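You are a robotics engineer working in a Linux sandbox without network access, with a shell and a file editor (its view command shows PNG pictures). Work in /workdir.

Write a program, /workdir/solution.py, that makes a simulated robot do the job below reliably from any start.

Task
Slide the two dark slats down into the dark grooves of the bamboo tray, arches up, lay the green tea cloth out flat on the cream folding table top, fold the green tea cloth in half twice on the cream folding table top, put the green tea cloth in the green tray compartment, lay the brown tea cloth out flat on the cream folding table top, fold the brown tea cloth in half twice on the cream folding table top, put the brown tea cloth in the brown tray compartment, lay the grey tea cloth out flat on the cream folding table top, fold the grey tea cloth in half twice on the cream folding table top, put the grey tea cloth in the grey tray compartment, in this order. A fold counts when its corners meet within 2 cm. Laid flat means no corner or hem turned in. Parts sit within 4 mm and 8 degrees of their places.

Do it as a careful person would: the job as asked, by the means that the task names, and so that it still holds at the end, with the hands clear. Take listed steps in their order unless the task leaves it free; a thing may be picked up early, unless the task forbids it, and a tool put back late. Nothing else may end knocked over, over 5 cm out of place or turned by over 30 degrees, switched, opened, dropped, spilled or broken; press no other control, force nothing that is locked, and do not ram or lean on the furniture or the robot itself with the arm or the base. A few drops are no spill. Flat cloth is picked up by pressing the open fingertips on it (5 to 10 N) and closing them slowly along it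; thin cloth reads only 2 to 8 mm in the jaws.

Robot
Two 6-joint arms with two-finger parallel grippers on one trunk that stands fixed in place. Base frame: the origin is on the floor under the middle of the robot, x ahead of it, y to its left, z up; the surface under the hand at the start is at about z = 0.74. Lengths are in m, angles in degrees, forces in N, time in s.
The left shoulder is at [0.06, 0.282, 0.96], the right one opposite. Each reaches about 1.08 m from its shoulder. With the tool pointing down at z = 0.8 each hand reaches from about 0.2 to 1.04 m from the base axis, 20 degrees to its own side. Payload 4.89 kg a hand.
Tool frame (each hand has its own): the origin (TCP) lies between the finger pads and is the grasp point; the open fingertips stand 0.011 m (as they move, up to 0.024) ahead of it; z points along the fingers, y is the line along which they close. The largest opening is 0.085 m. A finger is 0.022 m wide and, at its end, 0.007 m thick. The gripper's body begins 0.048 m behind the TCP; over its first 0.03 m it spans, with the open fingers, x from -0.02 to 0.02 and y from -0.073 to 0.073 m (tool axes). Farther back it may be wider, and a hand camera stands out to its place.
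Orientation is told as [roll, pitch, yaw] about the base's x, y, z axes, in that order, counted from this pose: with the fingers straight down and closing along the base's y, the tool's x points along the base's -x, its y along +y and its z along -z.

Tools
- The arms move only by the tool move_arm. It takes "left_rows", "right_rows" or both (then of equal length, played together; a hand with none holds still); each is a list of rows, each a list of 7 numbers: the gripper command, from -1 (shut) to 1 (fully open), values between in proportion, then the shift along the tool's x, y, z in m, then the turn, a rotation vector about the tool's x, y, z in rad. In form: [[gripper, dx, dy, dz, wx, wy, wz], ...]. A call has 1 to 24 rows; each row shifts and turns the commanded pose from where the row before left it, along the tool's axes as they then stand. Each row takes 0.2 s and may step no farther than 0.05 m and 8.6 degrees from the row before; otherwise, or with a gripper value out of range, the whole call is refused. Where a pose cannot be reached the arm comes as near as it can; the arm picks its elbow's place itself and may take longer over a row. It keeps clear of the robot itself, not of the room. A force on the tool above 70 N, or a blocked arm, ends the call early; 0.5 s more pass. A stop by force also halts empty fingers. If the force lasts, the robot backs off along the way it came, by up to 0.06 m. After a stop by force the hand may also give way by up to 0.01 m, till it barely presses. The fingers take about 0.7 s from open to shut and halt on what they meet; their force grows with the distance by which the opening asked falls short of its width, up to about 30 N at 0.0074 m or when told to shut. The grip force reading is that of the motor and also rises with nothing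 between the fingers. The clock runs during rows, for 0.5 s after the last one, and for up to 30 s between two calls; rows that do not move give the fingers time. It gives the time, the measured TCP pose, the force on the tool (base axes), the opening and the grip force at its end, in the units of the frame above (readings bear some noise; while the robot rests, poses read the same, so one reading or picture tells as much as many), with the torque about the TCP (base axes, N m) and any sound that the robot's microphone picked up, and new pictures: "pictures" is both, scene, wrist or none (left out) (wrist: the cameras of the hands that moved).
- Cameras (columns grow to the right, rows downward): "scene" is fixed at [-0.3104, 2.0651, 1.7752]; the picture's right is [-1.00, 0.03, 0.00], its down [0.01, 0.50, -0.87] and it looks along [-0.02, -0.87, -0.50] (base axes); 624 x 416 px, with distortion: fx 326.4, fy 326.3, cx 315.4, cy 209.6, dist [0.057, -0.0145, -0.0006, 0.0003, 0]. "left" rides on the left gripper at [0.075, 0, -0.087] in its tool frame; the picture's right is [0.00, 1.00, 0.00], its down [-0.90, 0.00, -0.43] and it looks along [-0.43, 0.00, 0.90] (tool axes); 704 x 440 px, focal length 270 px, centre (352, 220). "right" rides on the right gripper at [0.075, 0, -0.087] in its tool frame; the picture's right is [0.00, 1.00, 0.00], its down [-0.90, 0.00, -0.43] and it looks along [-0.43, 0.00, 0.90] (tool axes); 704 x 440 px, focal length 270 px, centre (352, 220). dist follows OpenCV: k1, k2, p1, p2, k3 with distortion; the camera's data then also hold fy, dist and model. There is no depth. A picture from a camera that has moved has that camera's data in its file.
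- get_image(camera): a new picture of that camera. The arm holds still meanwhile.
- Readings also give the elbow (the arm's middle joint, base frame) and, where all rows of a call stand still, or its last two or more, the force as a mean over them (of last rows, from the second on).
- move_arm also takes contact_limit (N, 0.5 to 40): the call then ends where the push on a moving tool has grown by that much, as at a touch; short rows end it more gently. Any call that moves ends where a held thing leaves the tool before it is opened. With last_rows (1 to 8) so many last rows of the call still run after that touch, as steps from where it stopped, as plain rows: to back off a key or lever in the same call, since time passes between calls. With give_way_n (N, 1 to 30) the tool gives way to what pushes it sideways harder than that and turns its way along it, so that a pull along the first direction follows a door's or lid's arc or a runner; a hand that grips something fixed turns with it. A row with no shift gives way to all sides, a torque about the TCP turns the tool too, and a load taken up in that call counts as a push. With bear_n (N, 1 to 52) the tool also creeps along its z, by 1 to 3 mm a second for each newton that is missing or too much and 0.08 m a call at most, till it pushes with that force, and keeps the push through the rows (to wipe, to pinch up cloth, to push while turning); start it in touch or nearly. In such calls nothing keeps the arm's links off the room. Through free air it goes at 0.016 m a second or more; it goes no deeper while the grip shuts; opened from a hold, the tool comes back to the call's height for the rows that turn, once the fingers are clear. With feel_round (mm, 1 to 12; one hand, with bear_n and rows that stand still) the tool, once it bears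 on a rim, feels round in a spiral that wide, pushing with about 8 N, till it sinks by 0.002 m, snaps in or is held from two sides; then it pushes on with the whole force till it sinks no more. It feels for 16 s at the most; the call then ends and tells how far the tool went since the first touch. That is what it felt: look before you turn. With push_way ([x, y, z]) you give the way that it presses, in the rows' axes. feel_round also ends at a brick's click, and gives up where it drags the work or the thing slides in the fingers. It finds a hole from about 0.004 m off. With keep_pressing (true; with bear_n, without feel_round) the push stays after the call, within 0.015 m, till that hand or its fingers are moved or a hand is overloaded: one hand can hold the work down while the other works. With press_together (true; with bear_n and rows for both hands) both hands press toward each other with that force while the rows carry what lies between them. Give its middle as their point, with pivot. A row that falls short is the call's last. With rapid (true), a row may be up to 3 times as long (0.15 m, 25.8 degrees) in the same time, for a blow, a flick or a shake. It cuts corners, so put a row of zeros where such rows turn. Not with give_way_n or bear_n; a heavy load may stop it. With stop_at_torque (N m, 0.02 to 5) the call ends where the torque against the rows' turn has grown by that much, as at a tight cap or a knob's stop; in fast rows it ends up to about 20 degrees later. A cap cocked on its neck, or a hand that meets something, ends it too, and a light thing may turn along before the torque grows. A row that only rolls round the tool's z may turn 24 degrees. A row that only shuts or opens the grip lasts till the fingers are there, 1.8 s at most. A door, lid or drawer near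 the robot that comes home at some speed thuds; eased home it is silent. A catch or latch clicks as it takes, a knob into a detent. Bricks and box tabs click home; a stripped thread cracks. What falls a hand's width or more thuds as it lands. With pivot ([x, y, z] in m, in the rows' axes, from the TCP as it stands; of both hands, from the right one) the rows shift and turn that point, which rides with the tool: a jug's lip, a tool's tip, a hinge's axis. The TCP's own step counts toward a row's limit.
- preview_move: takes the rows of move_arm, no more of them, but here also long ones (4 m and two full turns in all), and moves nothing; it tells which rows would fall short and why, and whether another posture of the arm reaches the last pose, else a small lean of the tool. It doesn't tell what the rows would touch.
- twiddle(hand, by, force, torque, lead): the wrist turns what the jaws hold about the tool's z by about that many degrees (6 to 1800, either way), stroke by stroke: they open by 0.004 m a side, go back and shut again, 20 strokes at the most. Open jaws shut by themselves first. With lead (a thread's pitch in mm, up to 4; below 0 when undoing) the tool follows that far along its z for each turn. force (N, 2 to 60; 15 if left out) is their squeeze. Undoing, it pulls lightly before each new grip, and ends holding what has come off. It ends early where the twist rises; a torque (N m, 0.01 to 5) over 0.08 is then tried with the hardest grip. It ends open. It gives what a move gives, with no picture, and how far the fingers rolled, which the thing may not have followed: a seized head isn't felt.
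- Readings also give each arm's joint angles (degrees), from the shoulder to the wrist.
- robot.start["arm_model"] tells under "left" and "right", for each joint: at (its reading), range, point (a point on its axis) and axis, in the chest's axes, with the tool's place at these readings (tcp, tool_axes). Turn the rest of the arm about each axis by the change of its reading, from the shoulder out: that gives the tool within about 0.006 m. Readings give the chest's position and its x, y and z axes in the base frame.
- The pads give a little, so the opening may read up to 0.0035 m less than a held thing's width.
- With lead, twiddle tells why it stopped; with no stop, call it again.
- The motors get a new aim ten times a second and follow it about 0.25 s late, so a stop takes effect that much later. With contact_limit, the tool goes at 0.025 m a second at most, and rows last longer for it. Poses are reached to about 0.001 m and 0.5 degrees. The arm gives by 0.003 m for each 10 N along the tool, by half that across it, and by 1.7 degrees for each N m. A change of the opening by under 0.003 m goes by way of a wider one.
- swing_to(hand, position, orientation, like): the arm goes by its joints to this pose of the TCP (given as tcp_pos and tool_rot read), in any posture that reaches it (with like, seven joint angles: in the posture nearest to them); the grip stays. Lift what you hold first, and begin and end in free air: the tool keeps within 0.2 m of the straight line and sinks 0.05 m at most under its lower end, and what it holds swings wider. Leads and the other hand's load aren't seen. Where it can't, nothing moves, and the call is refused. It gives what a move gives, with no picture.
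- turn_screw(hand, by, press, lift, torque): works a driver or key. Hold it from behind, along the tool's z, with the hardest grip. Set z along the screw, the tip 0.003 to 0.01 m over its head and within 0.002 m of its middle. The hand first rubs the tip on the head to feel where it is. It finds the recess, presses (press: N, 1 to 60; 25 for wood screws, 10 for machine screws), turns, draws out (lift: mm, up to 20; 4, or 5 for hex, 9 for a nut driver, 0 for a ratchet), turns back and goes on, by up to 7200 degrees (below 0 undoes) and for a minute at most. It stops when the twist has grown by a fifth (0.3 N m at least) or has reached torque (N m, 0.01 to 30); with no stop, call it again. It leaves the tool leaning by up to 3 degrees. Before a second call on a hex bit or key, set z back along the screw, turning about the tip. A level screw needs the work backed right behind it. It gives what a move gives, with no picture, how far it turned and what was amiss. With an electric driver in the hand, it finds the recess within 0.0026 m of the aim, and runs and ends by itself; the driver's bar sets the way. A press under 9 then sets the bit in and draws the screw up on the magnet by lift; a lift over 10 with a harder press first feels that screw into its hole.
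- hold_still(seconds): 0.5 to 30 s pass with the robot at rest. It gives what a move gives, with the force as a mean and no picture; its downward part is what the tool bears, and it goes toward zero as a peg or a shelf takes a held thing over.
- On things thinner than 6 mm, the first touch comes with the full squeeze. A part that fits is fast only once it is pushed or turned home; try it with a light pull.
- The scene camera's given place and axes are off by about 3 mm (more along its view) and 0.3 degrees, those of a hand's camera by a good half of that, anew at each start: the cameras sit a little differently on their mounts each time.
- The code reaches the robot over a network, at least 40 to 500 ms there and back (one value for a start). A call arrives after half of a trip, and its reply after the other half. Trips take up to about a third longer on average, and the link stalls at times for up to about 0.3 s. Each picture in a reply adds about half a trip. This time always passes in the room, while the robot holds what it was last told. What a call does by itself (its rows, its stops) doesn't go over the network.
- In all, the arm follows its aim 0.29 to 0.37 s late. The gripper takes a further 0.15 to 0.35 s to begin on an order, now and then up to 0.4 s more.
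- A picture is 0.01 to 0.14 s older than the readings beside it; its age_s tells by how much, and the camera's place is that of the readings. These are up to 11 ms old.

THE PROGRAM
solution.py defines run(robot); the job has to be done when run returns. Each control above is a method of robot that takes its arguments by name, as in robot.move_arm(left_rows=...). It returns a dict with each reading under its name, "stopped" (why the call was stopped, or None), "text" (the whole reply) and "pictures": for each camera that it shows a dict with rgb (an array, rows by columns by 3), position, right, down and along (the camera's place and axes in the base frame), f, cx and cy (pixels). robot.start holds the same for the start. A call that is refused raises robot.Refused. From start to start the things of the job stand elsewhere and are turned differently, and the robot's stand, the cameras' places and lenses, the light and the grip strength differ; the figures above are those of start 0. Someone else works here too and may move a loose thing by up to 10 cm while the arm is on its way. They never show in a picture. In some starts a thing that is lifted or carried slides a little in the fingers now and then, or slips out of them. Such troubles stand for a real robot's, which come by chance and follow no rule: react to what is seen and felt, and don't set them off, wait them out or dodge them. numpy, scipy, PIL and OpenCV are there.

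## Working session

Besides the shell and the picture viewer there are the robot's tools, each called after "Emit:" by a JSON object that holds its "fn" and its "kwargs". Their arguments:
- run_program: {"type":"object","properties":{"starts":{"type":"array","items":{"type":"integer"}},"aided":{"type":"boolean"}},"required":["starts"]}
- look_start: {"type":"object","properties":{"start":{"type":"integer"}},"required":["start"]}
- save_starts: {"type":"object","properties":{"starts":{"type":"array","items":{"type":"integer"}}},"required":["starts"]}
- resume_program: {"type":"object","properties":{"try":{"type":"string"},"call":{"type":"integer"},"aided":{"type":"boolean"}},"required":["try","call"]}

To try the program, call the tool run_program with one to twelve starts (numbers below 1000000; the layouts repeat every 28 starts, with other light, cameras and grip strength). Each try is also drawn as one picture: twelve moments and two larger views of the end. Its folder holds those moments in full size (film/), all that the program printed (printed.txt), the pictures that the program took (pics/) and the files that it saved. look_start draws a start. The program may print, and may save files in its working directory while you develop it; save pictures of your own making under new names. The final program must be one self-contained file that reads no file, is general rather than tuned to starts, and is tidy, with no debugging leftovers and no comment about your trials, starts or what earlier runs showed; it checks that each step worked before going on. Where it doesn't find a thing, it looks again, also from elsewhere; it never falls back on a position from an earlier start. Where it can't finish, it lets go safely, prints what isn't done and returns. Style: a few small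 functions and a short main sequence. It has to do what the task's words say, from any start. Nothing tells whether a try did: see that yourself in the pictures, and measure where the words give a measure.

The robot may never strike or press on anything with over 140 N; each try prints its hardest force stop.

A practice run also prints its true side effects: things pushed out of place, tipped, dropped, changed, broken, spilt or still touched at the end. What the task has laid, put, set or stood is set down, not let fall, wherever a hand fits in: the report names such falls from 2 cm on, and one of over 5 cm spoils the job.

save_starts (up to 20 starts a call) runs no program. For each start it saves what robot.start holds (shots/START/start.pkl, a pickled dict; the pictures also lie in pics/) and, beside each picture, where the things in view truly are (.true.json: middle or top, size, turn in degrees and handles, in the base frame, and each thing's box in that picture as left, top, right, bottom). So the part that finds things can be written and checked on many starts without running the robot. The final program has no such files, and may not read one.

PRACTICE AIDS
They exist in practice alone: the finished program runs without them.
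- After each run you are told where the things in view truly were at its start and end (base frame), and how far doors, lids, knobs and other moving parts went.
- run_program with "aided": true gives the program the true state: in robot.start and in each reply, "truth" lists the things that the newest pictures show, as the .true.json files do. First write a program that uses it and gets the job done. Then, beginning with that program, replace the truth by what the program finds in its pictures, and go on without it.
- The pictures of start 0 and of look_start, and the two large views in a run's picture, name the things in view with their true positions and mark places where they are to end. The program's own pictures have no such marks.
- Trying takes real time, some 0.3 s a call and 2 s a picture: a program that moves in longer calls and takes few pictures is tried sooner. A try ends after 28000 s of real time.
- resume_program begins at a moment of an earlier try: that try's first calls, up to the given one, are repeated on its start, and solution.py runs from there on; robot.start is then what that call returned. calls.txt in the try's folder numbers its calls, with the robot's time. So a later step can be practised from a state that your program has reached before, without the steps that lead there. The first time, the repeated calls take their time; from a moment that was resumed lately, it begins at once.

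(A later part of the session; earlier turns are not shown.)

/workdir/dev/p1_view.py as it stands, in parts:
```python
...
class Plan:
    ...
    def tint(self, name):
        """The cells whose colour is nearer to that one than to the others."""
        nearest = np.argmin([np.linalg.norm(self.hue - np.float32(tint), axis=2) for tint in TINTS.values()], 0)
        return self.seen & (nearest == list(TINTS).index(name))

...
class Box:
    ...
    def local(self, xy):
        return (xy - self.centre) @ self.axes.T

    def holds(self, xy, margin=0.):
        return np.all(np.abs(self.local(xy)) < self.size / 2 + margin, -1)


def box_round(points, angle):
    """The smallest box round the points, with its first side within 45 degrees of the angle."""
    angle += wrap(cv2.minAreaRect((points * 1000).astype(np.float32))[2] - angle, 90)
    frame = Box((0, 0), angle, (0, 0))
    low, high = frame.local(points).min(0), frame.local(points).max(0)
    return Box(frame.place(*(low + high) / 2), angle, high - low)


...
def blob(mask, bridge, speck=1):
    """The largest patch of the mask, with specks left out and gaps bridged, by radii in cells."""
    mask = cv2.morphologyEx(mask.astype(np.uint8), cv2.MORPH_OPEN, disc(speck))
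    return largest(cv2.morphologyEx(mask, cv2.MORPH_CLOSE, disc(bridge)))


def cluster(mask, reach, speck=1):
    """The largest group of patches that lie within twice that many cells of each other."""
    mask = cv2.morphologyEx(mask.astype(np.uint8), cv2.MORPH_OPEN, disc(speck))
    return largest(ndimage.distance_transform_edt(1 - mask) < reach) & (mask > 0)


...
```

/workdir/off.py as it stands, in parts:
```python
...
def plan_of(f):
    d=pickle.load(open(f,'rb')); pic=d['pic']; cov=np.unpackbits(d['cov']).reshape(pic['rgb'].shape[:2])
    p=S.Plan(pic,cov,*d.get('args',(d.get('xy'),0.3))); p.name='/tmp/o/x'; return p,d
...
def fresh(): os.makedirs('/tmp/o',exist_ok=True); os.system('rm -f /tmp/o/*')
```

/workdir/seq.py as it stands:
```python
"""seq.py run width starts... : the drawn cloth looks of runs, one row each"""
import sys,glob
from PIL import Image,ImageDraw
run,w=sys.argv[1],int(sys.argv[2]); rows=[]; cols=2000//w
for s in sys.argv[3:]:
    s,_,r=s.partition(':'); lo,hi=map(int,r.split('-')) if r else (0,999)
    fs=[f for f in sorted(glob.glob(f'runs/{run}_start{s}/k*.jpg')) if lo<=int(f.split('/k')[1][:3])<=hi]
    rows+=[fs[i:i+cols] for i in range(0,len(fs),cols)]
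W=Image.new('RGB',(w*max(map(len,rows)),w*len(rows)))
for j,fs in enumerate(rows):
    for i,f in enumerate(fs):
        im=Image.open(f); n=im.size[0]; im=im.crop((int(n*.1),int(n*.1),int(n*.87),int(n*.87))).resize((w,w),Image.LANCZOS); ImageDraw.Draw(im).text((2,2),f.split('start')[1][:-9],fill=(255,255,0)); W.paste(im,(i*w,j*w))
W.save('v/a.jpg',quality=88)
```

```bash
cd /workdir; cat > /tmp/t4.py <<'E'
import sys; sys.path.insert(0,'/workdir')
from off import *
fresh()
for d in sorted(glob.glob('/workdir/runs/009_start*')):
    st=int(d.split('start')[1]); f=sorted(glob.glob(d+'/k001*.pkl'))[0]
    plan,dd=plan_of(f)
    B=S.box_round(plan.xy[S.cluster(plan.tint('blue')&(np.linalg.norm(plan.xy-dd['args'][0],axis=2)<0.28),40)],45)
    o=[]
    for c in('green','brown','grey'):
        heap=S.blob(plan.tint(c)&B.holds(plan.xy,-0.004),6,2)
        depth = cv2.GaussianBlur(cv2.distanceTransform(heap.astype(np.uint8), cv2.DIST_L2, 5), (0, 0), 12)
        o+=[round(heap.sum()*plan.cell**2,4),B.local(plan.xy.reshape(-1, 2)[np.argmax(depth)])]
    print(st,B.size,*o)
E
timeout 200 python3 /tmp/t4.py; grep ROOM /tmp/start13/log.txt
```

```text
0 [0.156 0.521] 0.0184 [-0.001  0.164] 0.0195 [-0.002 -0.001] 0.0185 [-0.002 -0.169]
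10 [0.155 0.517] 0.0183 [-0.001  0.162] 0.0193 [-0.001 -0.002] 0.018 [-0.001 -0.168]
11 [0.156 0.521] 0.0183 [-0.002  0.16 ] 0.0193 [-0.002 -0.004] 0.0186 [-0.001 -0.169]
13 [0.157 0.528] 0.0186 [-0.002  0.168] 0.0201 [-0.003  0.003] 0.019 [-0.003 -0.168]
14 [0.155 0.517] 0.0185 [-0.001  0.16 ] 0.0192 [-0.001 -0.005] 0.0182 [-0.    -0.166]
18 [0.155 0.521] 0.0185 [-0.001  0.162] 0.0192 [-0.001 -0.004] 0.0184 [-0.    -0.168]
21 [0.155 0.518] 0.0183 [-0.001  0.16 ] 0.0192 [-0.001 -0.005] 0.0183 [-0.    -0.168]
26 [0.154 0.515] 0.0181 [-0.002  0.16 ] 0.019 [-0.001 -0.003] 0.0179 [-0.001 -0.167]
3 [0.157 0.526] 0.0186 [-0.001  0.166] 0.0199 [-0.002  0.001] 0.0188 [-0.003 -0.168]
5 [0.154 0.515] 0.0182 [-0.002  0.159] 0.0191 [-0.001 -0.005] 0.0181 [-0.001 -0.167]
7 [0.154 0.519] 0.0178 [-0.001  0.167] 0.0192 [-0.003  0.002] 0.0183 [-0.002 -0.165]
8 [0.154 0.516] 0.0181 [-0.002  0.161] 0.0192 [-0.001 -0.004] 0.0181 [ 0.    -0.167]
  #10 t18 n8 2.5/0s L 0.690 -0.110 h0.338 y-135 l10 w85.0 ROOM -0.000
```

Emit:
{"fn": "run_program", "kwargs": {"starts": [0,3,5,7,8,10,11,13,14,18,21,26], "aided": true}}

```text
start 0: the program ran to its end; ended at 341 s after 149 calls; force stops 0; side effects: none; picture: runs/010_start0/film.png
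truly, at the start (base frame, m): bamboo tray middle [0.651, -0.229, 0.756], turned -135.0 degrees; dark slat middle [0.419, 0.003, 0.765], turned -135.0 degrees; dark slat middle [0.447, -0.025, 0.765], turned -135.0 degrees; green tea cloth middle [0.67, 0.042, 0.758]; cream folding table top top [0.992, 0.152, 0.74], turned -135.0 degrees; green tray compartment top [0.534, -0.112, 0.747], turned -135.0 degrees; brown tea cloth middle [0.787, -0.087, 0.758]; brown tray compartment top [0.651, -0.229, 0.747], turned -135.0 degrees; grey tea cloth middle [0.904, -0.209, 0.761]; grey tray compartment top [0.767, -0.346, 0.747], turned -135.0 degrees; narrow basket middle [0.785, -0.081, 0.757], turned -137.0 degrees
truly, at the end (base frame, m): bamboo tray middle [0.651, -0.229, 0.756], turned -135.0 degrees; dark slat middle [0.419, 0.003, 0.765], turned -135.0 degrees; dark slat middle [0.447, -0.025, 0.765], turned -135.0 degrees; green tea cloth middle [0.787, 0.193, 0.743]; cream folding table top top [0.992, 0.152, 0.74], turned -135.0 degrees; green tray compartment top [0.534, -0.112, 0.747], turned -135.0 degrees; brown tea cloth middle [0.778, -0.095, 0.758]; brown tray compartment top [0.651, -0.229, 0.747], turned -135.0 degrees; grey tea cloth middle [0.901, -0.212, 0.761]; grey tray compartment top [0.767, -0.346, 0.747], turned -135.0 degrees; narrow basket middle [0.777, -0.089, 0.757], turned -135.0 degrees

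start 3: the program ran to its end; ended at 337 s after 139 calls; force stops 0; side effects: none; picture: runs/010_start3/film.png
truly, at the start (base frame, m): bamboo tray middle [0.628, -0.225, 0.756], turned 45.0 degrees; dark slat middle [0.448, -0.021, 0.761], turned -135.0 degrees; dark slat middle [0.412, 0.01, 0.765], turned -135.0 degrees; green tea cloth middle [0.734, 0.107, 0.758]; cream folding table top top [0.957, 0.188, 0.74], turned -135.0 degrees; green tray compartment top [0.745, -0.341, 0.747], turned 45.0 degrees; brown tea cloth middle [0.847, -0.025, 0.758]; brown tray compartment top [0.628, -0.225, 0.747], turned 45.0 degrees; grey tea cloth middle [0.961, -0.15, 0.761]; grey tray compartment top [0.51, -0.109, 0.747], turned 45.0 degrees
truly, at the end (base frame, m): bamboo tray middle [0.628, -0.225, 0.756], turned 45.0 degrees; dark slat middle [0.448, -0.021, 0.761], turned -135.0 degrees; dark slat middle [0.412, 0.01, 0.765], turned -135.0 degrees; green tea cloth middle [0.73, 0.239, 0.745]; cream folding table top top [0.957, 0.188, 0.74], turned -135.0 degrees; brown tea cloth middle [0.768, -0.106, 0.758]; brown tray compartment top [0.628, -0.225, 0.747], turned 45.0 degrees; grey tea cloth middle [0.892, -0.222, 0.761]; grey tray compartment top [0.51, -0.109, 0.747], turned 45.0 degrees; narrow basket middle [0.766, -0.1, 0.757], turned -134.0 degrees

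start 5: the program ran to its end; ended at 331 s after 158 calls; force stops 0; side effects: none; picture: runs/010_start5/film.png
truly, at the start (base frame, m): bamboo tray middle [0.683, -0.207, 0.756], turned -135.0 degrees; dark slat middle [0.442, 0.061, 0.761], turned -137.0 degrees; dark slat middle [0.482, 0.01, 0.765], turned -135.0 degrees; green tea cloth middle [0.715, 0.19, 0.758]; cream folding table top top [1.028, 0.188, 0.74], turned -135.0 degrees; green tray compartment top [0.566, -0.091, 0.747], turned -135.0 degrees; brown tea cloth middle [0.825, 0.055, 0.758]; brown tray compartment top [0.683, -0.207, 0.747], turned -135.0 degrees; grey tea cloth middle [0.936, -0.073, 0.761]; grey tray compartment top [0.8, -0.323, 0.747], turned -135.0 degrees; narrow basket middle [0.824, 0.061, 0.757], turned -140.0 degrees
truly, at the end (base frame, m): bamboo tray middle [0.683, -0.207, 0.756], turned -135.0 degrees; dark slat middle [0.442, 0.061, 0.761], turned -137.0 degrees; dark slat middle [0.482, 0.01, 0.765], turned -135.0 degrees; green tea cloth middle [0.843, 0.22, 0.742]; cream folding table top top [1.028, 0.188, 0.74], turned -135.0 degrees; green tray compartment top [0.566, -0.091, 0.747], turned -135.0 degrees; brown tea cloth middle [0.754, -0.017, 0.758]; brown tray compartment top [0.683, -0.207, 0.747], turned -135.0 degrees; grey tea cloth middle [0.877, -0.134, 0.761]; narrow basket middle [0.752, -0.012, 0.757], turned -135.0 degrees

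start 7: the program ran to its end; ended at 333 s after 137 calls; force stops 0; side effects: none; picture: runs/010_start7/film.png
truly, at the start (base frame, m): bamboo tray middle [0.634, -0.222, 0.756], turned -134.0 degrees; dark slat middle [0.419, 0.003, 0.765], turned -135.0 degrees; dark slat middle [0.455, -0.018, 0.765], turned -135.0 degrees; green tea cloth middle [0.781, 0.092, 0.758]; cream folding table top top [0.992, 0.152, 0.74], turned -135.0 degrees; green tray compartment top [0.516, -0.106, 0.747], turned -134.0 degrees; brown tea cloth middle [0.864, -0.061, 0.758]; brown tray compartment top [0.634, -0.222, 0.747], turned -134.0 degrees; grey tea cloth middle [0.95, -0.207, 0.761]; grey tray compartment top [0.752, -0.338, 0.747], turned -134.0 degrees
truly, at the end (base frame, m): bamboo tray middle [0.634, -0.222, 0.756], turned -134.0 degrees; dark slat middle [0.419, 0.003, 0.765], turned -135.0 degrees; dark slat middle [0.455, -0.018, 0.765], turned -135.0 degrees; green tea cloth middle [0.682, -0.004, 0.758]; cream folding table top top [0.992, 0.152, 0.74], turned -135.0 degrees; green tray compartment top [0.516, -0.106, 0.747], turned -134.0 degrees; brown tea cloth middle [0.848, 0.12, 0.751]; brown tray compartment top [0.634, -0.222, 0.747], turned -134.0 degrees; grey tea cloth middle [0.929, -0.243, 0.761]; grey tray compartment top [0.752, -0.338, 0.747], turned -134.0 degrees; narrow basket middle [0.803, -0.121, 0.757], turned -134.0 degrees

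start 8: the program crashed; ended at 165 s after 71 calls; force stops 0; side effects: tc brown is still touched; picture: runs/010_start8/film.png
truly, at the start (base frame, m): bamboo tray middle [0.649, -0.233, 0.756], turned -135.0 degrees; dark slat middle [0.419, 0.003, 0.765], turned -135.0 degrees; dark slat middle [0.447, -0.025, 0.765], turned -135.0 degrees; green tea cloth middle [0.709, 0.145, 0.758]; cream folding table top top [0.992, 0.152, 0.74], turned -135.0 degrees; green tray compartment top [0.532, -0.117, 0.747], turned -135.0 degrees; brown tea cloth middle [0.803, -0.002, 0.758]; brown tray compartment top [0.649, -0.233, 0.747], turned -135.0 degrees; grey tea cloth middle [0.898, -0.142, 0.761]; grey tray compartment top [0.766, -0.349, 0.747], turned -135.0 degrees; narrow basket middle [0.802, 0.004, 0.757], turned -147.0 degrees
truly, at the end (base frame, m): bamboo tray middle [0.649, -0.233, 0.756], turned -135.0 degrees; dark slat middle [0.419, 0.003, 0.765], turned -135.0 degrees; dark slat middle [0.447, -0.025, 0.765], turned -135.0 degrees; green tea cloth middle [0.62, 0.062, 0.758]; cream folding table top top [0.992, 0.152, 0.74], turned -135.0 degrees; green tray compartment top [0.532, -0.117, 0.747], turned -135.0 degrees; brown tea cloth middle [0.775, 0.247, 0.925]; brown tray compartment top [0.649, -0.233, 0.747], turned -135.0 degrees; grey tea cloth middle [0.863, -0.18, 0.761]; grey tray compartment top [0.766, -0.349, 0.747], turned -135.0 degrees; narrow basket middle [0.739, -0.057, 0.757], turned -135.0 degrees
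Traceback (most recent call last):
  File "solution.py", line 953, in run
    c = flatten(A, sc)
  File "solution.py", line 801, in flatten
    known, sense = lift_by_two(arms, scene, *choice), choice[2]
                   ~~~~~~~~~~~^^^^^^^^^^^^^^^^^^^^^^
  File "solution.py", line 744, in lift_by_two
    put_down(arms, scene)
    ~~~~~~~~^^^^^^^^^^^^^
  File "solution.py", line 610, in put_down
    drag(arms, scene, hands[0])
    ~~~~^^^^^^^^^^^^^^^^^^^^^^^
  File "solution.py", line 624, in drag
    laid = arms.move({hand: [up]}) and lay(arms, {hand: end}, heading(way), length)
                                       ~~~^^^^^^^^^^^^^^^^^^^^^^^^^^^^^^^^^^^^^^^^^
  File "solution.py", line 592, in lay
    return arms.move(paths, step=0.03)
           ~~~~~~~~~^^^^^^^^^^^^^^^^^^
  File "solution.py", line 186, in move
    return self.play(rows, gaps, **options)
           ~~~~~~~~~^^^^^^^^^^^^^^^^^^^^^^^
  File "solution.py", line 159, in play
    self.reply = self.robot.move_arm(**rows, **options)
                 ~~~~~~~~~~~~~~~~~~~^^^^^^^^^^^^^^^^^^^
Refused: row 1 steps farther than a row can; nothing moved

start 10: the program ran to its end; ended at 336 s after 139 calls; force stops 0; side effects: none; picture: runs/010_start10/film.png
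truly, at the start (base frame, m): bamboo tray middle [0.633, -0.227, 0.756], turned -136.0 degrees; dark slat middle [0.419, 0.003, 0.765], turned -135.0 degrees; dark slat middle [0.447, -0.025, 0.765], turned -135.0 degrees; green tea cloth middle [0.675, 0.103, 0.758]; cream folding table top top [0.992, 0.152, 0.74], turned -135.0 degrees; green tray compartment top [0.518, -0.109, 0.747], turned -136.0 degrees; brown tea cloth middle [0.821, 0.008, 0.758]; brown tray compartment top [0.633, -0.227, 0.747], turned -136.0 degrees; grey tea cloth middle [0.965, -0.08, 0.761]; grey tray compartment top [0.748, -0.345, 0.747], turned -136.0 degrees; narrow basket middle [0.818, 0.013, 0.757], turned -123.0 degrees
truly, at the end (base frame, m): bamboo tray middle [0.633, -0.227, 0.756], turned -136.0 degrees; dark slat middle [0.419, 0.003, 0.765], turned -135.0 degrees; dark slat middle [0.447, -0.025, 0.765], turned -135.0 degrees; green tea cloth middle [0.617, 0.053, 0.758]; cream folding table top top [0.992, 0.152, 0.74], turned -135.0 degrees; green tray compartment top [0.518, -0.109, 0.747], turned -136.0 degrees; brown tea cloth middle [0.827, 0.186, 0.743]; brown tray compartment top [0.633, -0.227, 0.747], turned -136.0 degrees; grey tea cloth middle [0.86, -0.19, 0.761]; grey tray compartment top [0.748, -0.345, 0.747], turned -136.0 degrees; narrow basket middle [0.737, -0.066, 0.757], turned -135.0 degrees

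start 11: the program ran to its end; ended at 336 s after 148 calls; force stops 0; side effects: none; picture: runs/010_start11/film.png
truly, at the start (base frame, m): bamboo tray middle [0.591, -0.171, 0.756], turned -135.0 degrees; dark slat middle [0.348, 0.074, 0.765], turned -135.0 degrees; dark slat middle [0.376, 0.045, 0.765], turned -135.0 degrees; green tea cloth middle [0.623, 0.243, 0.758]; cream folding table top top [0.922, 0.223, 0.74], turned -135.0 degrees; green tray compartment top [0.475, -0.055, 0.747], turned -135.0 degrees; brown tea cloth middle [0.72, 0.098, 0.758]; brown tray compartment top [0.591, -0.171, 0.747], turned -135.0 degrees; grey tea cloth middle [0.818, -0.04, 0.761]; grey tray compartment top [0.708, -0.288, 0.747], turned -135.0 degrees; narrow basket middle [0.719, 0.104, 0.757], turned -146.0 degrees
truly, at the end (base frame, m): bamboo tray middle [0.591, -0.171, 0.756], turned -135.0 degrees; dark slat middle [0.348, 0.074, 0.765], turned -135.0 degrees; dark slat middle [0.376, 0.045, 0.765], turned -135.0 degrees; green tea cloth middle [0.53, 0.148, 0.758]; cream folding table top top [0.922, 0.223, 0.74], turned -135.0 degrees; green tray compartment top [0.475, -0.055, 0.747], turned -135.0 degrees; brown tea cloth middle [0.65, 0.023, 0.758]; brown tray compartment top [0.591, -0.171, 0.747], turned -135.0 degrees; grey tea cloth middle [0.721, 0.264, 0.743]; narrow basket middle [0.648, 0.028, 0.757], turned -136.0 degrees

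start 13: the program ran to its end; ended at 347 s after 151 calls; force stops 0; side effects: none; picture: runs/010_start13/film.png
truly, at the start (base frame, m): bamboo tray middle [0.644, -0.241, 0.756], turned -136.0 degrees; dark slat middle [0.419, 0.003, 0.765], turned -135.0 degrees; dark slat middle [0.447, -0.025, 0.765], turned -135.0 degrees; green tea cloth middle [0.78, 0.086, 0.758]; cream folding table top top [0.992, 0.152, 0.74], turned -135.0 degrees; green tray compartment top [0.528, -0.124, 0.747], turned -136.0 degrees; brown tea cloth middle [0.886, -0.053, 0.758]; brown tray compartment top [0.644, -0.241, 0.747], turned -136.0 degrees; grey tea cloth middle [0.993, -0.184, 0.761]; grey tray compartment top [0.759, -0.359, 0.747], turned -136.0 degrees; narrow basket middle [0.885, -0.047, 0.757], turned -142.0 degrees
truly, at the end (base frame, m): bamboo tray middle [0.644, -0.241, 0.756], turned -136.0 degrees; dark slat middle [0.419, 0.003, 0.765], turned -135.0 degrees; dark slat middle [0.447, -0.025, 0.765], turned -135.0 degrees; green tea cloth middle [0.676, -0.017, 0.758]; cream folding table top top [0.992, 0.152, 0.74], turned -135.0 degrees; green tray compartment top [0.528, -0.124, 0.747], turned -136.0 degrees; brown tea cloth middle [0.799, -0.141, 0.758]; brown tray compartment top [0.644, -0.241, 0.747], turned -136.0 degrees; grey tea cloth middle [0.817, 0.185, 0.743]; grey tray compartment top [0.759, -0.359, 0.747], turned -136.0 degrees; narrow basket middle [0.797, -0.135, 0.757], turned -135.0 degrees

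start 14: the program ran to its end; ended at 334 s after 146 calls; force stops 0; side effects: none; picture: runs/010_start14/film.png
truly, at the start (base frame, m): bamboo tray middle [0.615, -0.123, 0.756], turned -135.0 degrees; dark slat middle [0.383, 0.109, 0.765], turned -135.0 degrees; dark slat middle [0.412, 0.081, 0.765], turned -135.0 degrees; green tea cloth middle [0.601, 0.172, 0.758]; cream folding table top top [0.957, 0.258, 0.74], turned -135.0 degrees; green tray compartment top [0.499, -0.006, 0.747], turned -135.0 degrees; brown tea cloth middle [0.731, 0.056, 0.758]; brown tray compartment top [0.615, -0.123, 0.747], turned -135.0 degrees; grey tea cloth middle [0.861, -0.052, 0.761]; grey tray compartment top [0.732, -0.24, 0.747], turned -135.0 degrees; narrow basket middle [0.729, 0.062, 0.757], turned -131.0 degrees
truly, at the end (base frame, m): bamboo tray middle [0.615, -0.123, 0.756], turned -135.0 degrees; dark slat middle [0.383, 0.109, 0.765], turned -135.0 degrees; dark slat middle [0.412, 0.081, 0.765], turned -135.0 degrees; green tea cloth middle [0.587, 0.16, 0.758]; cream folding table top top [0.957, 0.258, 0.74], turned -135.0 degrees; green tray compartment top [0.499, -0.006, 0.747], turned -135.0 degrees; brown tea cloth middle [0.712, 0.038, 0.758]; brown tray compartment top [0.615, -0.123, 0.747], turned -135.0 degrees; grey tea cloth middle [0.777, 0.272, 0.745]; grey tray compartment top [0.732, -0.24, 0.747], turned -135.0 degrees; narrow basket middle [0.71, 0.044, 0.757], turned -134.0 degrees

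start 18: the program ran to its end; ended at 332 s after 151 calls; force stops 0; side effects: none; picture: runs/010_start18/film.png
truly, at the start (base frame, m): bamboo tray middle [0.615, -0.194, 0.756], turned -135.0 degrees; dark slat middle [0.383, 0.038, 0.765], turned -135.0 degrees; dark slat middle [0.412, 0.01, 0.765], turned -135.0 degrees; green tea cloth middle [0.651, 0.194, 0.758]; cream folding table top top [0.957, 0.188, 0.74], turned -135.0 degrees; green tray compartment top [0.499, -0.077, 0.747], turned -135.0 degrees; brown tea cloth middle [0.78, 0.077, 0.758]; brown tray compartment top [0.615, -0.194, 0.747], turned -135.0 degrees; grey tea cloth middle [0.909, -0.033, 0.761]; grey tray compartment top [0.732, -0.31, 0.747], turned -135.0 degrees; narrow basket middle [0.778, 0.083, 0.757], turned -132.0 degrees
truly, at the end (base frame, m): bamboo tray middle [0.615, -0.194, 0.756], turned -135.0 degrees; dark slat middle [0.383, 0.038, 0.765], turned -135.0 degrees; dark slat middle [0.412, 0.01, 0.765], turned -135.0 degrees; green tea cloth middle [0.759, 0.232, 0.743]; cream folding table top top [0.957, 0.188, 0.74], turned -135.0 degrees; green tray compartment top [0.499, -0.077, 0.747], turned -135.0 degrees; brown tea cloth middle [0.692, -0.013, 0.758]; brown tray compartment top [0.615, -0.194, 0.747], turned -135.0 degrees; grey tea cloth middle [0.815, -0.129, 0.761]; grey tray compartment top [0.732, -0.31, 0.747], turned -135.0 degrees; narrow basket middle [0.69, -0.007, 0.757], turned -135.0 degrees

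start 21: the program ran to its end; ended at 350 s after 157 calls; force stops 0; side effects: none; picture: runs/010_start21/film.png
truly, at the start (base frame, m): bamboo tray middle [0.591, -0.176, 0.756], turned -135.0 degrees; dark slat middle [0.348, 0.074, 0.765], turned -135.0 degrees; dark slat middle [0.392, 0.016, 0.761], turned -139.0 degrees; green tea cloth middle [0.629, 0.249, 0.758]; cream folding table top top [0.922, 0.223, 0.74], turned -135.0 degrees; green tray compartment top [0.474, -0.06, 0.747], turned -135.0 degrees; brown tea cloth middle [0.728, 0.105, 0.758]; brown tray compartment top [0.591, -0.176, 0.747], turned -135.0 degrees; grey tea cloth middle [0.827, -0.031, 0.761]; grey tray compartment top [0.708, -0.292, 0.747], turned -135.0 degrees; narrow basket middle [0.727, 0.111, 0.757], turned -145.0 degrees
truly, at the end (base frame, m): bamboo tray middle [0.591, -0.176, 0.756], turned -135.0 degrees; dark slat middle [0.348, 0.074, 0.765], turned -135.0 degrees; dark slat middle [0.392, 0.016, 0.761], turned -139.0 degrees; green tea cloth middle [0.787, 0.199, 0.747]; cream folding table top top [0.922, 0.223, 0.74], turned -135.0 degrees; green tray compartment top [0.474, -0.06, 0.747], turned -135.0 degrees; brown tea cloth middle [0.65, 0.025, 0.758]; brown tray compartment top [0.591, -0.176, 0.747], turned -135.0 degrees; grey tea cloth middle [0.771, -0.093, 0.761]; grey tray compartment top [0.708, -0.292, 0.747], turned -135.0 degrees; narrow basket middle [0.648, 0.03, 0.757], turned -135.0 degrees

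start 26: the program ran to its end; ended at 349 s after 159 calls; force stops 0; side effects: none; picture: runs/010_start26/film.png
truly, at the start (base frame, m): bamboo tray middle [0.655, -0.249, 0.756], turned -135.0 degrees; dark slat middle [0.419, 0.003, 0.765], turned -135.0 degrees; dark slat middle [0.465, -0.04, 0.761], turned -134.0 degrees; green tea cloth middle [0.673, 0.108, 0.758]; cream folding table top top [0.992, 0.152, 0.74], turned -135.0 degrees; green tray compartment top [0.538, -0.133, 0.747], turned -135.0 degrees; brown tea cloth middle [0.802, -0.008, 0.758]; brown tray compartment top [0.655, -0.249, 0.747], turned -135.0 degrees; grey tea cloth middle [0.932, -0.117, 0.761]; grey tray compartment top [0.773, -0.365, 0.747], turned -135.0 degrees; narrow basket middle [0.8, -0.002, 0.757], turned -131.0 degrees
truly, at the end (base frame, m): bamboo tray middle [0.655, -0.249, 0.756], turned -135.0 degrees; dark slat middle [0.419, 0.003, 0.765], turned -135.0 degrees; dark slat middle [0.465, -0.04, 0.761], turned -134.0 degrees; green tea cloth middle [0.818, 0.162, 0.744]; cream folding table top top [0.992, 0.152, 0.74], turned -135.0 degrees; green tray compartment top [0.538, -0.133, 0.747], turned -135.0 degrees; brown tea cloth middle [0.739, -0.07, 0.758]; brown tray compartment top [0.655, -0.249, 0.747], turned -135.0 degrees; grey tea cloth middle [0.861, -0.186, 0.761]; grey tray compartment top [0.773, -0.365, 0.747], turned -135.0 degrees; narrow basket middle [0.737, -0.064, 0.757], turned -135.0 degrees
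```

```bash
cd /workdir; for s in 0 3 5 7 8 10 11 13 14 18 21 26; do echo "=== $s"; grep -v '^  #' runs/010_start$s/log.txt | grep -v '^flat?\|^basket\|^heap' | sed -e 's/_left area/ /' -e "s/'right'/R/g; s/'left'/L/g; s/[{}:]//g" | awk '/^k0/{printf "\n"} {printf "%s | ", $0}' | cut -c1-200; echo; done | head -230
```

```text
=== 0
0 0.007 Mon Dec 21 210202 2026 | 
k004  0.377 | pair 2.763 3.245 [(0.0, 145), (1.0, 87)] -1.0 | pinch 0 R 4.6, L 2.1 | style 1 sense -1.0 [-5, -4] | span 0.229 | 
k005  0.527 | single left 1.0 | pinch 0 L 2.6 | 
k006  0.424 | pair 3.347 3.347 [(0.06, 126), (1.0, 93)] -1.0 | pinch 0 R 4.9, L 2.3 | style 0 sense -1.0 [-2, 17] | span 0.253 | 
k007  0.51 | pair 4.98 4.98 [(1.0, 96), (0.47, 84)] 1.0 | pinch 0 R 3.1, L 3.4 | style 1 sense 1.0 [0, 0] | span 0.174 | 
k008  0.553 | pair 4.907 4.907 [(1.0, 101), (0.51, 81)] 1.0 | pinch 0 R 1.9, L 0.0 | pinch 1 L 2.9 | style 2 sense 1.0 [-90, -90] | span 0.171 | 
k009  0.987 | pull | 
k010  0.986 | pair 5.275 5.3 [(1.0, 70), (0.97, 86)] -1.0 | pinch 0 R 2.7, L 0.1 | pinch 1 L 2.0 | style 0 sense -1.0 [42, -54] | span 0.192 | 
k011  0.981 | pull | 
k012  1.0 | FLAT 257.4 | pinch 0 R 1.7, L 2.2 | 
k013  0.509 | rect? [0.126 0.263] 44.484 0.884 | 
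k014  0.51 | pair 5.262 5.262 [(1.0, 67), (0.96, 95)] -1.0 | pinch 0 R 3.0, L 3.6 | style 1 sense -1.0 [28, -1] | span 0.216 | 
k015  0.469 | pair 5.106 5.106 [(0.76, 57), (1.0, 107)] -1.0 | pinch 0 R 3.6, L 6.4 | style 2 sense -1.0 [-79, -89] | span 0.16 | 
k016  0.971 | END Cap() | Mon Dec 21 212417 2026 | 

=== 3
1 0.007 Mon Dec 21 210155 2026 | 
k004  0.333 | single left 1.0 | pinch 0 L 2.0 | 
k005  0.395 | pair 2.956 2.956 [(0.5, 108), (0.35, 95)] -1.0 | pinch 0 R 3.7, L 2.9 | style 0 sense -1.0 [27, -46] | span 0.172 | 
k006  0.493 | pair 3.267 3.267 [(0.58, 96), (0.04, 106)] 1.0 | pinch 0 R 3.0, L 1.8 | style 1 sense 1.0 [-1, -1] | span 0.182 | 
k007  0.511 | pair 3.161 3.161 [(0.55, 125), (0.02, 122)] 1.0 | pinch 0 R 2.0, L 4.2 | style 2 sense 1.0 [-89, -89] | span 0.176 | 
k008  0.653 | pair 5.063 5.063 [(1.0, 80), (0.7, 106)] -1.0 | pinch 0 R 2.5, L 2.8 | style 0 sense -1.0 [71, -53] | span 0.175 | 
k009  0.939 | pull | 
k010  0.964 | pair 4.229 4.25 [(0.99, 66), (0.0, 147)] -1.0 | pinch 0 R 1.8, L 2.5 | style 1 sense -1.0 [1, 1] | span 0.201 | 
k011  0.956 | pull | 
k012  0.974 | pair 4.818 4.818 [(1.0, 71), (0.4, 135)] -1.0 | pinch 0 R 2.5, L 3.9 | style 2 sense -1.0 [88, 88] | span 0.17 | 
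k013  0.397 | pair 3.882 3.882 [(0.0, 78), (0.36, 125)] -1.0 | pinch 0 R 4.4, L 2.1 | style 0 sense -1.0 [1, -64] | span 0.166 | 
k014  0.668 | pair 4.207 4.207 [(0.0, 158), (1.0, 89)] 1.0 | pinch 0 R 2.3, L 2.1 | style 1 sense 1.0 [1, 1] | span 0.219 | 
k015  0.772 | END Cap() | Mon Dec 21 212442 2026 | 

=== 5
2 0.007 Mon Dec 21 210027 2026 | 
k004  0.349 | single left 1.0 | pinch 0 L 1.9 | 
k005  0.415 | pair 2.98 3.147 [(0.34, 91), (0.25, 99)] -1.0 | pinch 0 R 2.4, L 3.4 | style 1 sense -1.0 [-7, -7] | span 0.235 | 
k006  0.628 | pair 3.834 4.486 [(0.99, 81), (0.0, 176)] 1.0 | pinch 0 R 1.9, L 2.1 | style 2 sense 1.0 [66, -54] | span 0.162 | 
k007  0.912 | pull | 
k008  0.948 | pair 5.3 5.3 [(1.0, 86), (1.0, 91)] -1.0 | pinch 0 R 2.0, L 2.1 | style 0 sense -1.0 [19, -39] | span 0.194 | 
k009  0.899 | pull | 
k010  0.965 | pair 5.241 5.241 [(0.93, 83), (1.0, 88)] 1.0 | pinch 0 R 2.1, L 0.1 | pinch 1 L 2.1 | style 1 sense 1.0 [8, -62] | span 0.206 | 
k011  0.943 | pull | 
k012  0.963 | pair 5.3 5.3 [(1.0, 84), (1.0, 84)] 1.0 | pinch 0 R 0.0, L 2.5 | pinch 1 R 1.8 | style 2 sense 1.0 [-69, 81] | span 0.174 | 
k013  0.89 | 
k014  0.889 | pair 5.276 5.276 [(0.97, 81), (1.0, 83)] 1.0 | pinch 0 R 2.1, L 3.2 | style 0 sense 1.0 [-39, 41] | span 0.169 | 
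k015  0.92 | pull | 
k016  0.937 | pair 5.217 5.298 [(1.0, 76), (0.9, 64)] 1.0 | pinch 0 R 2.5, L 2.6 | style 1 sense 1.0 [-2, -2] | span 0.217 | 
k017  0.888 | pull | 
k018  0.968 | END Cap() | Mon Dec 21 212058 2026 | 

=== 7
0 0.007 Mon Dec 21 205919 2026 | 
k004  0.301 | single left 0.735 | pinch 0 L 2.0 | 
k005  0.305 | single left 1.0 | pinch 0 L 3.0 | 
k006  0.386 | pair 3.228 3.228 [(0.0, 180), (1.0, 87)] -1.0 | pinch 0 R 2.3, L 1.6 | style 0 sense -1.0 [44, -39] | span 0.313 | 
k007  0.503 | 
k008  0.509 | pair 4.606 4.606 [(1.0, 82), (0.24, 77)] 1.0 | pinch 0 R 2.3, L 2.4 | style 1 sense 1.0 [8, -2] | span 0.182 | 
k009  0.648 | pair 2.768 2.906 [(0.07, 88), (0.33, 69)] 1.0 | pinch 0 R 2.0, L 2.4 | style 2 sense 1.0 [58, 88] | span 0.14 | 
k010  0.857 | single left 0.779 | pinch 0 L 0.0 | pinch 1 L 1.9 | 
k011  0.387 | pair 2.898 2.898 [(0.18, 110), (0.26, 106)] -1.0 | pinch 0 R 2.4, L 4.5 | style 1 sense -1.0 [-2, -2] | span 0.194 | 
k012  0.518 | single left 1.0 | pinch 0 L 2.2 | 
k013  0.241 | pair 2.702 2.702 [(0.08, 54), (0.31, 81)] -1.0 | pinch 0 R 3.0, L 6.6 | style 0 sense -1.0 [4, 40] | span 0.155 | 
k014  0.297 | END Cap() | Mon Dec 21 212307 2026 | 

=== 8
1 0.007 Mon Dec 21 210031 2026 | 
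k004  0.312 | single left 0.175 | pinch 0 L 3.5 | 
k005  0.4 | pair 3.21 3.929 [(0.98, 71), (0.0, 99)] 1.0 | pinch 0 R 1.9, L 2.5 | style 0 sense 1.0 [-81, 45] | span 0.29 | 
k006  0.423 | pair 4.506 4.506 [(1.0, 90), (0.01, 30)] -1.0 | pinch 0 R 9.0, L 8.0 | style 1 sense -1.0 [-7, 3] | span 0.176 | 
k007  0.834 | pair 5.235 5.235 [(1.0, 91), (0.92, 74)] 1.0 | pinch 0 R 4.6, L 4.3 | style 2 sense 1.0 [-88, -88] | 

=== 10
2 0.007 Mon Dec 21 210028 2026 | 
k004  0.32 | pair 2.243 2.902 [(0.0, 171), (0.69, 85)] -1.0 | pinch 0 R 3.2, L 0.0 | pinch 1 L 2.1 | style 0 sense -1.0 [10, 14] | span 0.174 | 
k005  0.397 | pair 3.739 3.739 [(0.55, 108), (1.0, 105)] 1.0 | pinch 0 R 2.3, L 2.3 | style 1 sense 1.0 [10, -10] | span 0.224 | 
k006  0.763 | pair 5.27 5.27 [(1.0, 90), (0.96, 82)] -1.0 | pinch 0 R 0.6, L 2.4 | pinch 1 R 2.4 | style 2 sense -1.0 [-70, 90] | span 0.169 | 
k007  0.923 | 
k008  0.924 | pair 4.51 4.845 [(0.11, 79), (0.97, 74)] -1.0 | pinch 0 R 4.0, L 1.9 | style 0 sense -1.0 [72, -46] | span 0.171 | 
k009  0.842 | pair 4.223 4.494 [(0.46, 132), (0.94, 68)] -1.0 | pinch 0 R 2.9, L 2.6 | style 1 sense -1.0 [-1, -1] | span 0.174 | 
k010  0.85 | pair 5.14 5.14 [(0.9, 73), (0.97, 111)] -1.0 | pinch 0 R 3.7, L 0.0 | pinch 1 L 3.7 | style 2 sense -1.0 [76, 86] | span 0.163 | 
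k011  0.912 | pull | 
k012  0.926 | pair 5.283 5.283 [(1.0, 90), (0.98, 111)] -1.0 | pinch 0 R 3.3, L 3.1 | style 0 sense -1.0 [46, -46] | span 0.177 | 
k013  0.941 | pull | 
k014  0.971 | pair 5.283 5.283 [(0.98, 58), (1.0, 105)] -1.0 | pinch 0 R 2.4, L 2.4 | style 1 sense -1.0 [2, 2] | span 0.207 | 
k015  0.941 | END Cap() | Mon Dec 21 212235 2026 | 

=== 11
0 0.007 Mon Dec 21 205919 2026 | 
k004  0.359 | pair 3.491 3.685 [(0.49, 124), (0.97, 90)] -1.0 | pinch 0 R 5.6, L 2.2 | style 1 sense -1.0 [-5, -5] | span 0.176 | 
k005  0.47 | pair 4.818 4.818 [(0.57, 83), (0.94, 84)] -1.0 | pinch 0 R 2.4, L 0.0 | pinch 1 L 2.3 | style 2 sense -1.0 [55, 85] | span 0.163 | 
k006  0.794 | single left 0.929 | pinch 0 L 1.8 | 
k007  0.471 | pair 4.231 4.231 [(0.15, 127), (0.84, 90)] 1.0 | pinch 0 R 5.6, L 3.3 | style 1 sense 1.0 [1, 1] | span 0.204 | 
k008  0.547 | pair 4.905 4.905 [(0.95, 79), (0.65, 99)] -1.0 | pinch 0 R 2.8, L 7.0 | style 2 sense -1.0 [87, 87] | span 0.151 | 
k009  0.948 | pull | 
k010  0.981 | pair 5.27 5.3 [(0.96, 84), (1.0, 91)] 1.0 | pinch 0 R 2.6, L 1.4 | style 0 sense 1.0 [-42, 45] | 
k011  0.363 | pair 2.335 2.335 [(0.0, 177), (0.07, 99)] 1.0 | pinch 0 R 2.3, L 8.4 | style 1 sense 1.0 [14, 14] | span 0.195 | 
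k012  0.612 | pair 4.038 4.038 [(1.0, 78), (0.0, 180)] -1.0 | pinch 0 R 2.0, L 7.8 | style 2 sense -1.0 [84, 84] | span 0.157 | 
k013  0.914 | pull | 
k014  0.957 | pair 5.297 5.297 [(1.0, 91), (1.0, 92)] 1.0 | pinch 0 R 1.4, L 1.9 | style 0 sense 1.0 [-45, 50] | span 0.179 | 
k015  0.971 | END Cap() | Mon Dec 21 212206 2026 | 

=== 13
1 0.007 Mon Dec 21 205919 2026 | 
k004  0.319 | single left 0.263 | pinch 0 L 2.0 | 
k005  0.426 | pair 4.7 4.7 [(0.25, 91), (1.0, 99)] 1.0 | pinch 0 R 7.4, L 3.3 | style 0 sense 1.0 [-75, 35] | span 0.173 | 
k006  0.688 | pair 4.161 4.562 [(0.3, 104), (0.77, 90)] 1.0 | pinch 0 R 2.9, L 3.8 | style 1 sense 1.0 [1, 1] | span 0.213 | 
k007  0.678 | pair 5.277 5.277 [(0.97, 85), (1.0, 99)] -1.0 | pinch 0 R 2.6, L 0.0 | pinch 1 L 2.3 | style 2 sense -1.0 [-89, -90] | span 0.168 | 
k008  0.983 | pull | 
k009  1.027 | pair 5.3 5.3 [(1.0, 82), (1.0, 89)] -1.0 | pinch 0 R 2.4, L 1.8 | style 0 sense -1.0 [46, -49] | span 0.178 | 
k010  0.965 | pull | 
k011  1.029 | FLAT 222.9 | pinch 0 R 2.6, L 2.5 | 
k012  0.523 | rect? [0.127 0.263] 45.694 0.902 | 
k013  0.524 | pair 5.257 5.257 [(0.95, 80), (1.0, 93)] -1.0 | pinch 0 R 3.4, L 3.6 | style 1 sense -1.0 [21, 1] | span 0.223 | 
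k014  0.502 | pair 5.254 5.254 [(0.98, 70), (0.99, 100)] -1.0 | pinch 0 R 5.6, L 2.6 | style 2 sense -1.0 [-88, -88] | span 0.17 | 
k015  1.03 | pull | 
k016  1.037 | pair 5.3 5.3 [(1.0, 78), (1.0, 85)] -1.0 | pinch 0 R 2.4, L 1.6 | style 0 sense -1.0 [20, -47] | span 0.197 | 
k017  0.995 | END Cap() | Mon Dec 21 212119 2026 | 

=== 14
2 0.007 Mon Dec 21 210200 2026 | 
k004  0.345 | single left 0.835 | pinch 0 L 3.5 | 
k005  0.43 | pair 4.378 4.378 [(0.05, 121), (0.98, 90)] -1.0 | pinch 0 R 4.8, L 1.7 | style 1 sense -1.0 [5, 5] | span 0.166 | 
k006  0.632 | single left 1.0 | pinch 0 L 1.9 | 
k007  0.397 | single left 0.993 | pinch 0 L 1.7 | 
k008  0.387 | pair 3.773 3.773 [(0.03, 124), (0.99, 72)] -1.0 | pinch 0 R 1.6, L 1.8 | style 1 sense -1.0 [-5, 5] | span 0.245 | 
k009  0.4 | single left 1.0 | pinch 0 L 0.1 | pinch 1 L 2.2 | 
k010  0.258 | single left 0.37 | pinch 0 L 2.1 | 
k011  0.305 | single left 0.684 | pinch 0 L 6.0 | 
k012  0.336 | pair 3.266 3.266 [(0.03, 96), (0.42, 132)] 1.0 | pinch 0 R 1.6, L 1.7 | style 2 sense 1.0 [88, 88] | span 0.218 | 
k013  0.573 | pair 5.242 5.242 [(0.93, 87), (1.0, 93)] -1.0 | pinch 0 R 2.5, L 2.2 | style 0 sense -1.0 [14, -33] | span 0.189 | 
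k014  0.864 | END Cap() | Mon Dec 21 212431 2026 | 

=== 18
0 0.007 Mon Dec 21 210203 2026 | 
k004  0.394 | single left 1.0 | pinch 0 L 2.2 | 
k005  0.426 | pair 3.753 3.753 [(0.54, 53), (0.98, 77)] -1.0 | pinch 0 R 2.8, L 3.8 | style 2 sense -1.0 [-89, -89] | span 0.159 | 
k006  0.812 | pair 5.118 5.118 [(0.77, 72), (1.0, 81)] -1.0 | pinch 0 R 2.6, L 2.5 | style 0 sense -1.0 [61, -46] | span 0.18 | 
k007  0.924 | pull | 
k008  1.0 | FLAT 142.8 | pinch 0 R 2.4, L 2.5 | 
k009  0.507 | rect? [0.125 0.255] 47.305 0.918 | HALF 167.4 | pinch 0 R 3.2, L 3.0 | 
k010  0.277 | rect? [0.14  0.141] 42.614 0.807 | 
k011  0.263 | single left 0.998 | pinch 0 L 3.1 | 
k012  0.412 | pair 4.774 4.774 [(0.91, 113), (1.0, 86)] 1.0 | pinch 0 R 4.7, L 5.2 | style 2 sense 1.0 [-90, -90] | span 0.175 | 
k013  0.488 | pair 5.034 5.034 [(0.67, 129), (1.0, 98)] 1.0 | pinch 0 R 2.9, L 3.5 | style 0 sense 1.0 [-21, 38] | span 0.194 | 
k014  0.484 | pair 5.154 5.154 [(0.82, 124), (1.0, 81)] 1.0 | pinch 0 R 3.6, L 8.4 | style 1 sense 1.0 [3, 2] | span 0.221 | 
k015  0.633 | pair 5.3 5.3 [(1.0, 88), (1.0, 99)] -1.0 | pinch 0 R 2.4, L 3.9 | style 2 sense -1.0 [-89, -90] | span 0.169 | 
k016  0.995 | END Cap() | Mon Dec 21 212405 2026 | 

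=== 21
1 0.007 Mon Dec 21 205919 2026 | 
k004  0.361 | pair 3.305 4.052 [(0.81, 81), (0.31, 74)] -1.0 | pinch 0 R 1.9, L 0.0 | pinch 1 L 2.4 | style 2 sense -1.0 [89, 88] | span 0.221 | 
k005  0.712 | pair 5.3 5.3 [(1.0, 112), (1.0, 80)] 1.0 | pinch 0 R 2.6, L 0.7 | pinch 1 L 2.9 | style 0 sense 1.0 [-38, 43] | span 0.183 | 
k006  0.941 | pull | 
k007  0.991 | FLAT 133.7 | pinch 0 R 2.3, L 2.6 | 
k008  0.505 | rect? [0.125 0.254] 45.252 0.916 | HALF 156.3 | pinch 0 R 1.9, L 2.1 | 
k009  0.297 | rect? [0.151 0.147] 51.242 0.771 | 
k010  0.287 | single left 1.0 | pinch 0 L 1.7 | 
k011  0.448 | single left 1.0 | pinch 0 L 2.5 | 
k012  0.321 | pair 4.107 4.107 [(0.22, 105), (0.85, 112)] -1.0 | pinch 0 R 3.5, L 2.4 | style 0 sense -1.0 [56, -43] | span 0.202 | 
k013  0.442 | pair 4.232 4.232 [(0.2, 94), (0.92, 96)] -1.0 | pinch 0 R 3.1, L 2.9 | style 1 sense -1.0 [1, 1] | span 0.189 | 
k014  0.541 | single left 1.0 | pinch 0 L 3.4 | 
k015  0.367 | pair 2.868 2.868 [(0.07, 133), (0.05, 80)] -1.0 | pinch 0 R 6.2, L 3.6 | style 0 sense -1.0 [52, -4] | span 0.187 | 
k016  0.431 | END Cap() | Mon Dec 21 212332 2026 | 

=== 26
2 0.007 Mon Dec 21 210025 2026 | 
k004  0.413 | pair 3.398 4.07 [(0.0, 158), (0.98, 74)] 1.0 | pinch 0 R 3.4, L 2.9 | style 0 sense 1.0 [-35, 4] | span 0.204 | 
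k005  0.638 | pair 5.152 5.152 [(1.0, 85), (0.82, 68)] -1.0 | pinch 0 R 2.2, L 7.8 | style 1 sense -1.0 [-11, -1] | span 0.185 | 
k006  0.801 | pair 3.081 3.081 [(0.01, 104), (0.17, 78)] -1.0 | pinch 0 R 0.0, L 2.6 | pinch 1 R 4.1 | style 2 sense -1.0 [88, 88] | span 0.169 | 
k007  0.81 | pair 2.237 2.419 [(0.02, 92), (0.12, 57)] -1.0 | pinch 0 R 1.6, L 2.4 | style 0 sense -1.0 [60, 54] | span 0.166 | 
k008  0.827 | single left 0.06 | pinch 0 L 2.7 | 
k009  0.417 | single left 0.007 | pinch 0 L 5.6 | 
k010  0.28 | pair 2.55 2.55 [(0.33, 132), (0.15, 89)] -1.0 | pinch 0 R 4.1, L 3.4 | style 0 sense -1.0 [-19, -73] | span 0.211 | 
k011  0.427 | pair 2.581 2.581 [(0.0, 191), (0.33, 87)] -1.0 | pinch 0 R 3.3, L 4.2 | style 1 sense -1.0 [-3, -3] | span 0.192 | 
k012  0.389 | pair 2.529 2.529 [(0.0, 160), (0.31, 96)] -1.0 | pinch 0 R 1.8, L 2.0 | style 2 sense -1.0 [-87, -87] | span 0.179 | 
k013  0.596 | pair 3.663 4.092 [(0.0, 146), (1.0, 87)] 1.0 | pinch 0 R 2.9, L 1.7 | style 0 sense 1.0 [-36, 45] | span 0.164 | 
k014  0.941 | pull | 
k015  0.955 | pair 5.3 5.3 [(1.0, 120), (1.0, 96)] -1.0 | pinch 0 R 2.7, L 2.1 | style 1 sense -1.0 [1, 1] | span 0.215 | 
k016  0.9 | END Cap() | Mon Dec 21 212520 2026 | 
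```

```bash
cd /workdir; python3 seq.py 010 140 0 3 5 7 8 10 11 13 14 18 21 26; python3 -c "
from PIL import Image; print(Image.open('v/a.jpg').size)"
```

```text
(1960, 1820)
```

```bash
cd /workdir; python3 seq.py 010 142 0 3 5 7 8 10 11 13 14 18 21 26
```

```text
(no output)
```

View /workdir/v/a.jpg

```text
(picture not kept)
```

```bash
cd /workdir; python3 zoom.py v/a.jpg 6 0.155 330 '010_start5/k00[789]' '010_start5/k01[0128]' '010_start3/k009' '010_start3/k01[012]' '010_start10/k00[789]' '010_start10/k01[0-5]' '010_start26/k00[678]' '010_start26/k015'; python3 zoom.py v/b.jpg 6 0.155 330 '010_start0/k009' '010_start0/k01[01236]' '010_start13/k00[89]' '010_start13/k01[1256]' '010_start18/k00[789]' '010_start18/k01[0]' '010_start18/k016' '010_start11/k010' '010_start21/k00[6789]' '010_start11/k01[45]'
```

```text
(no output)
```

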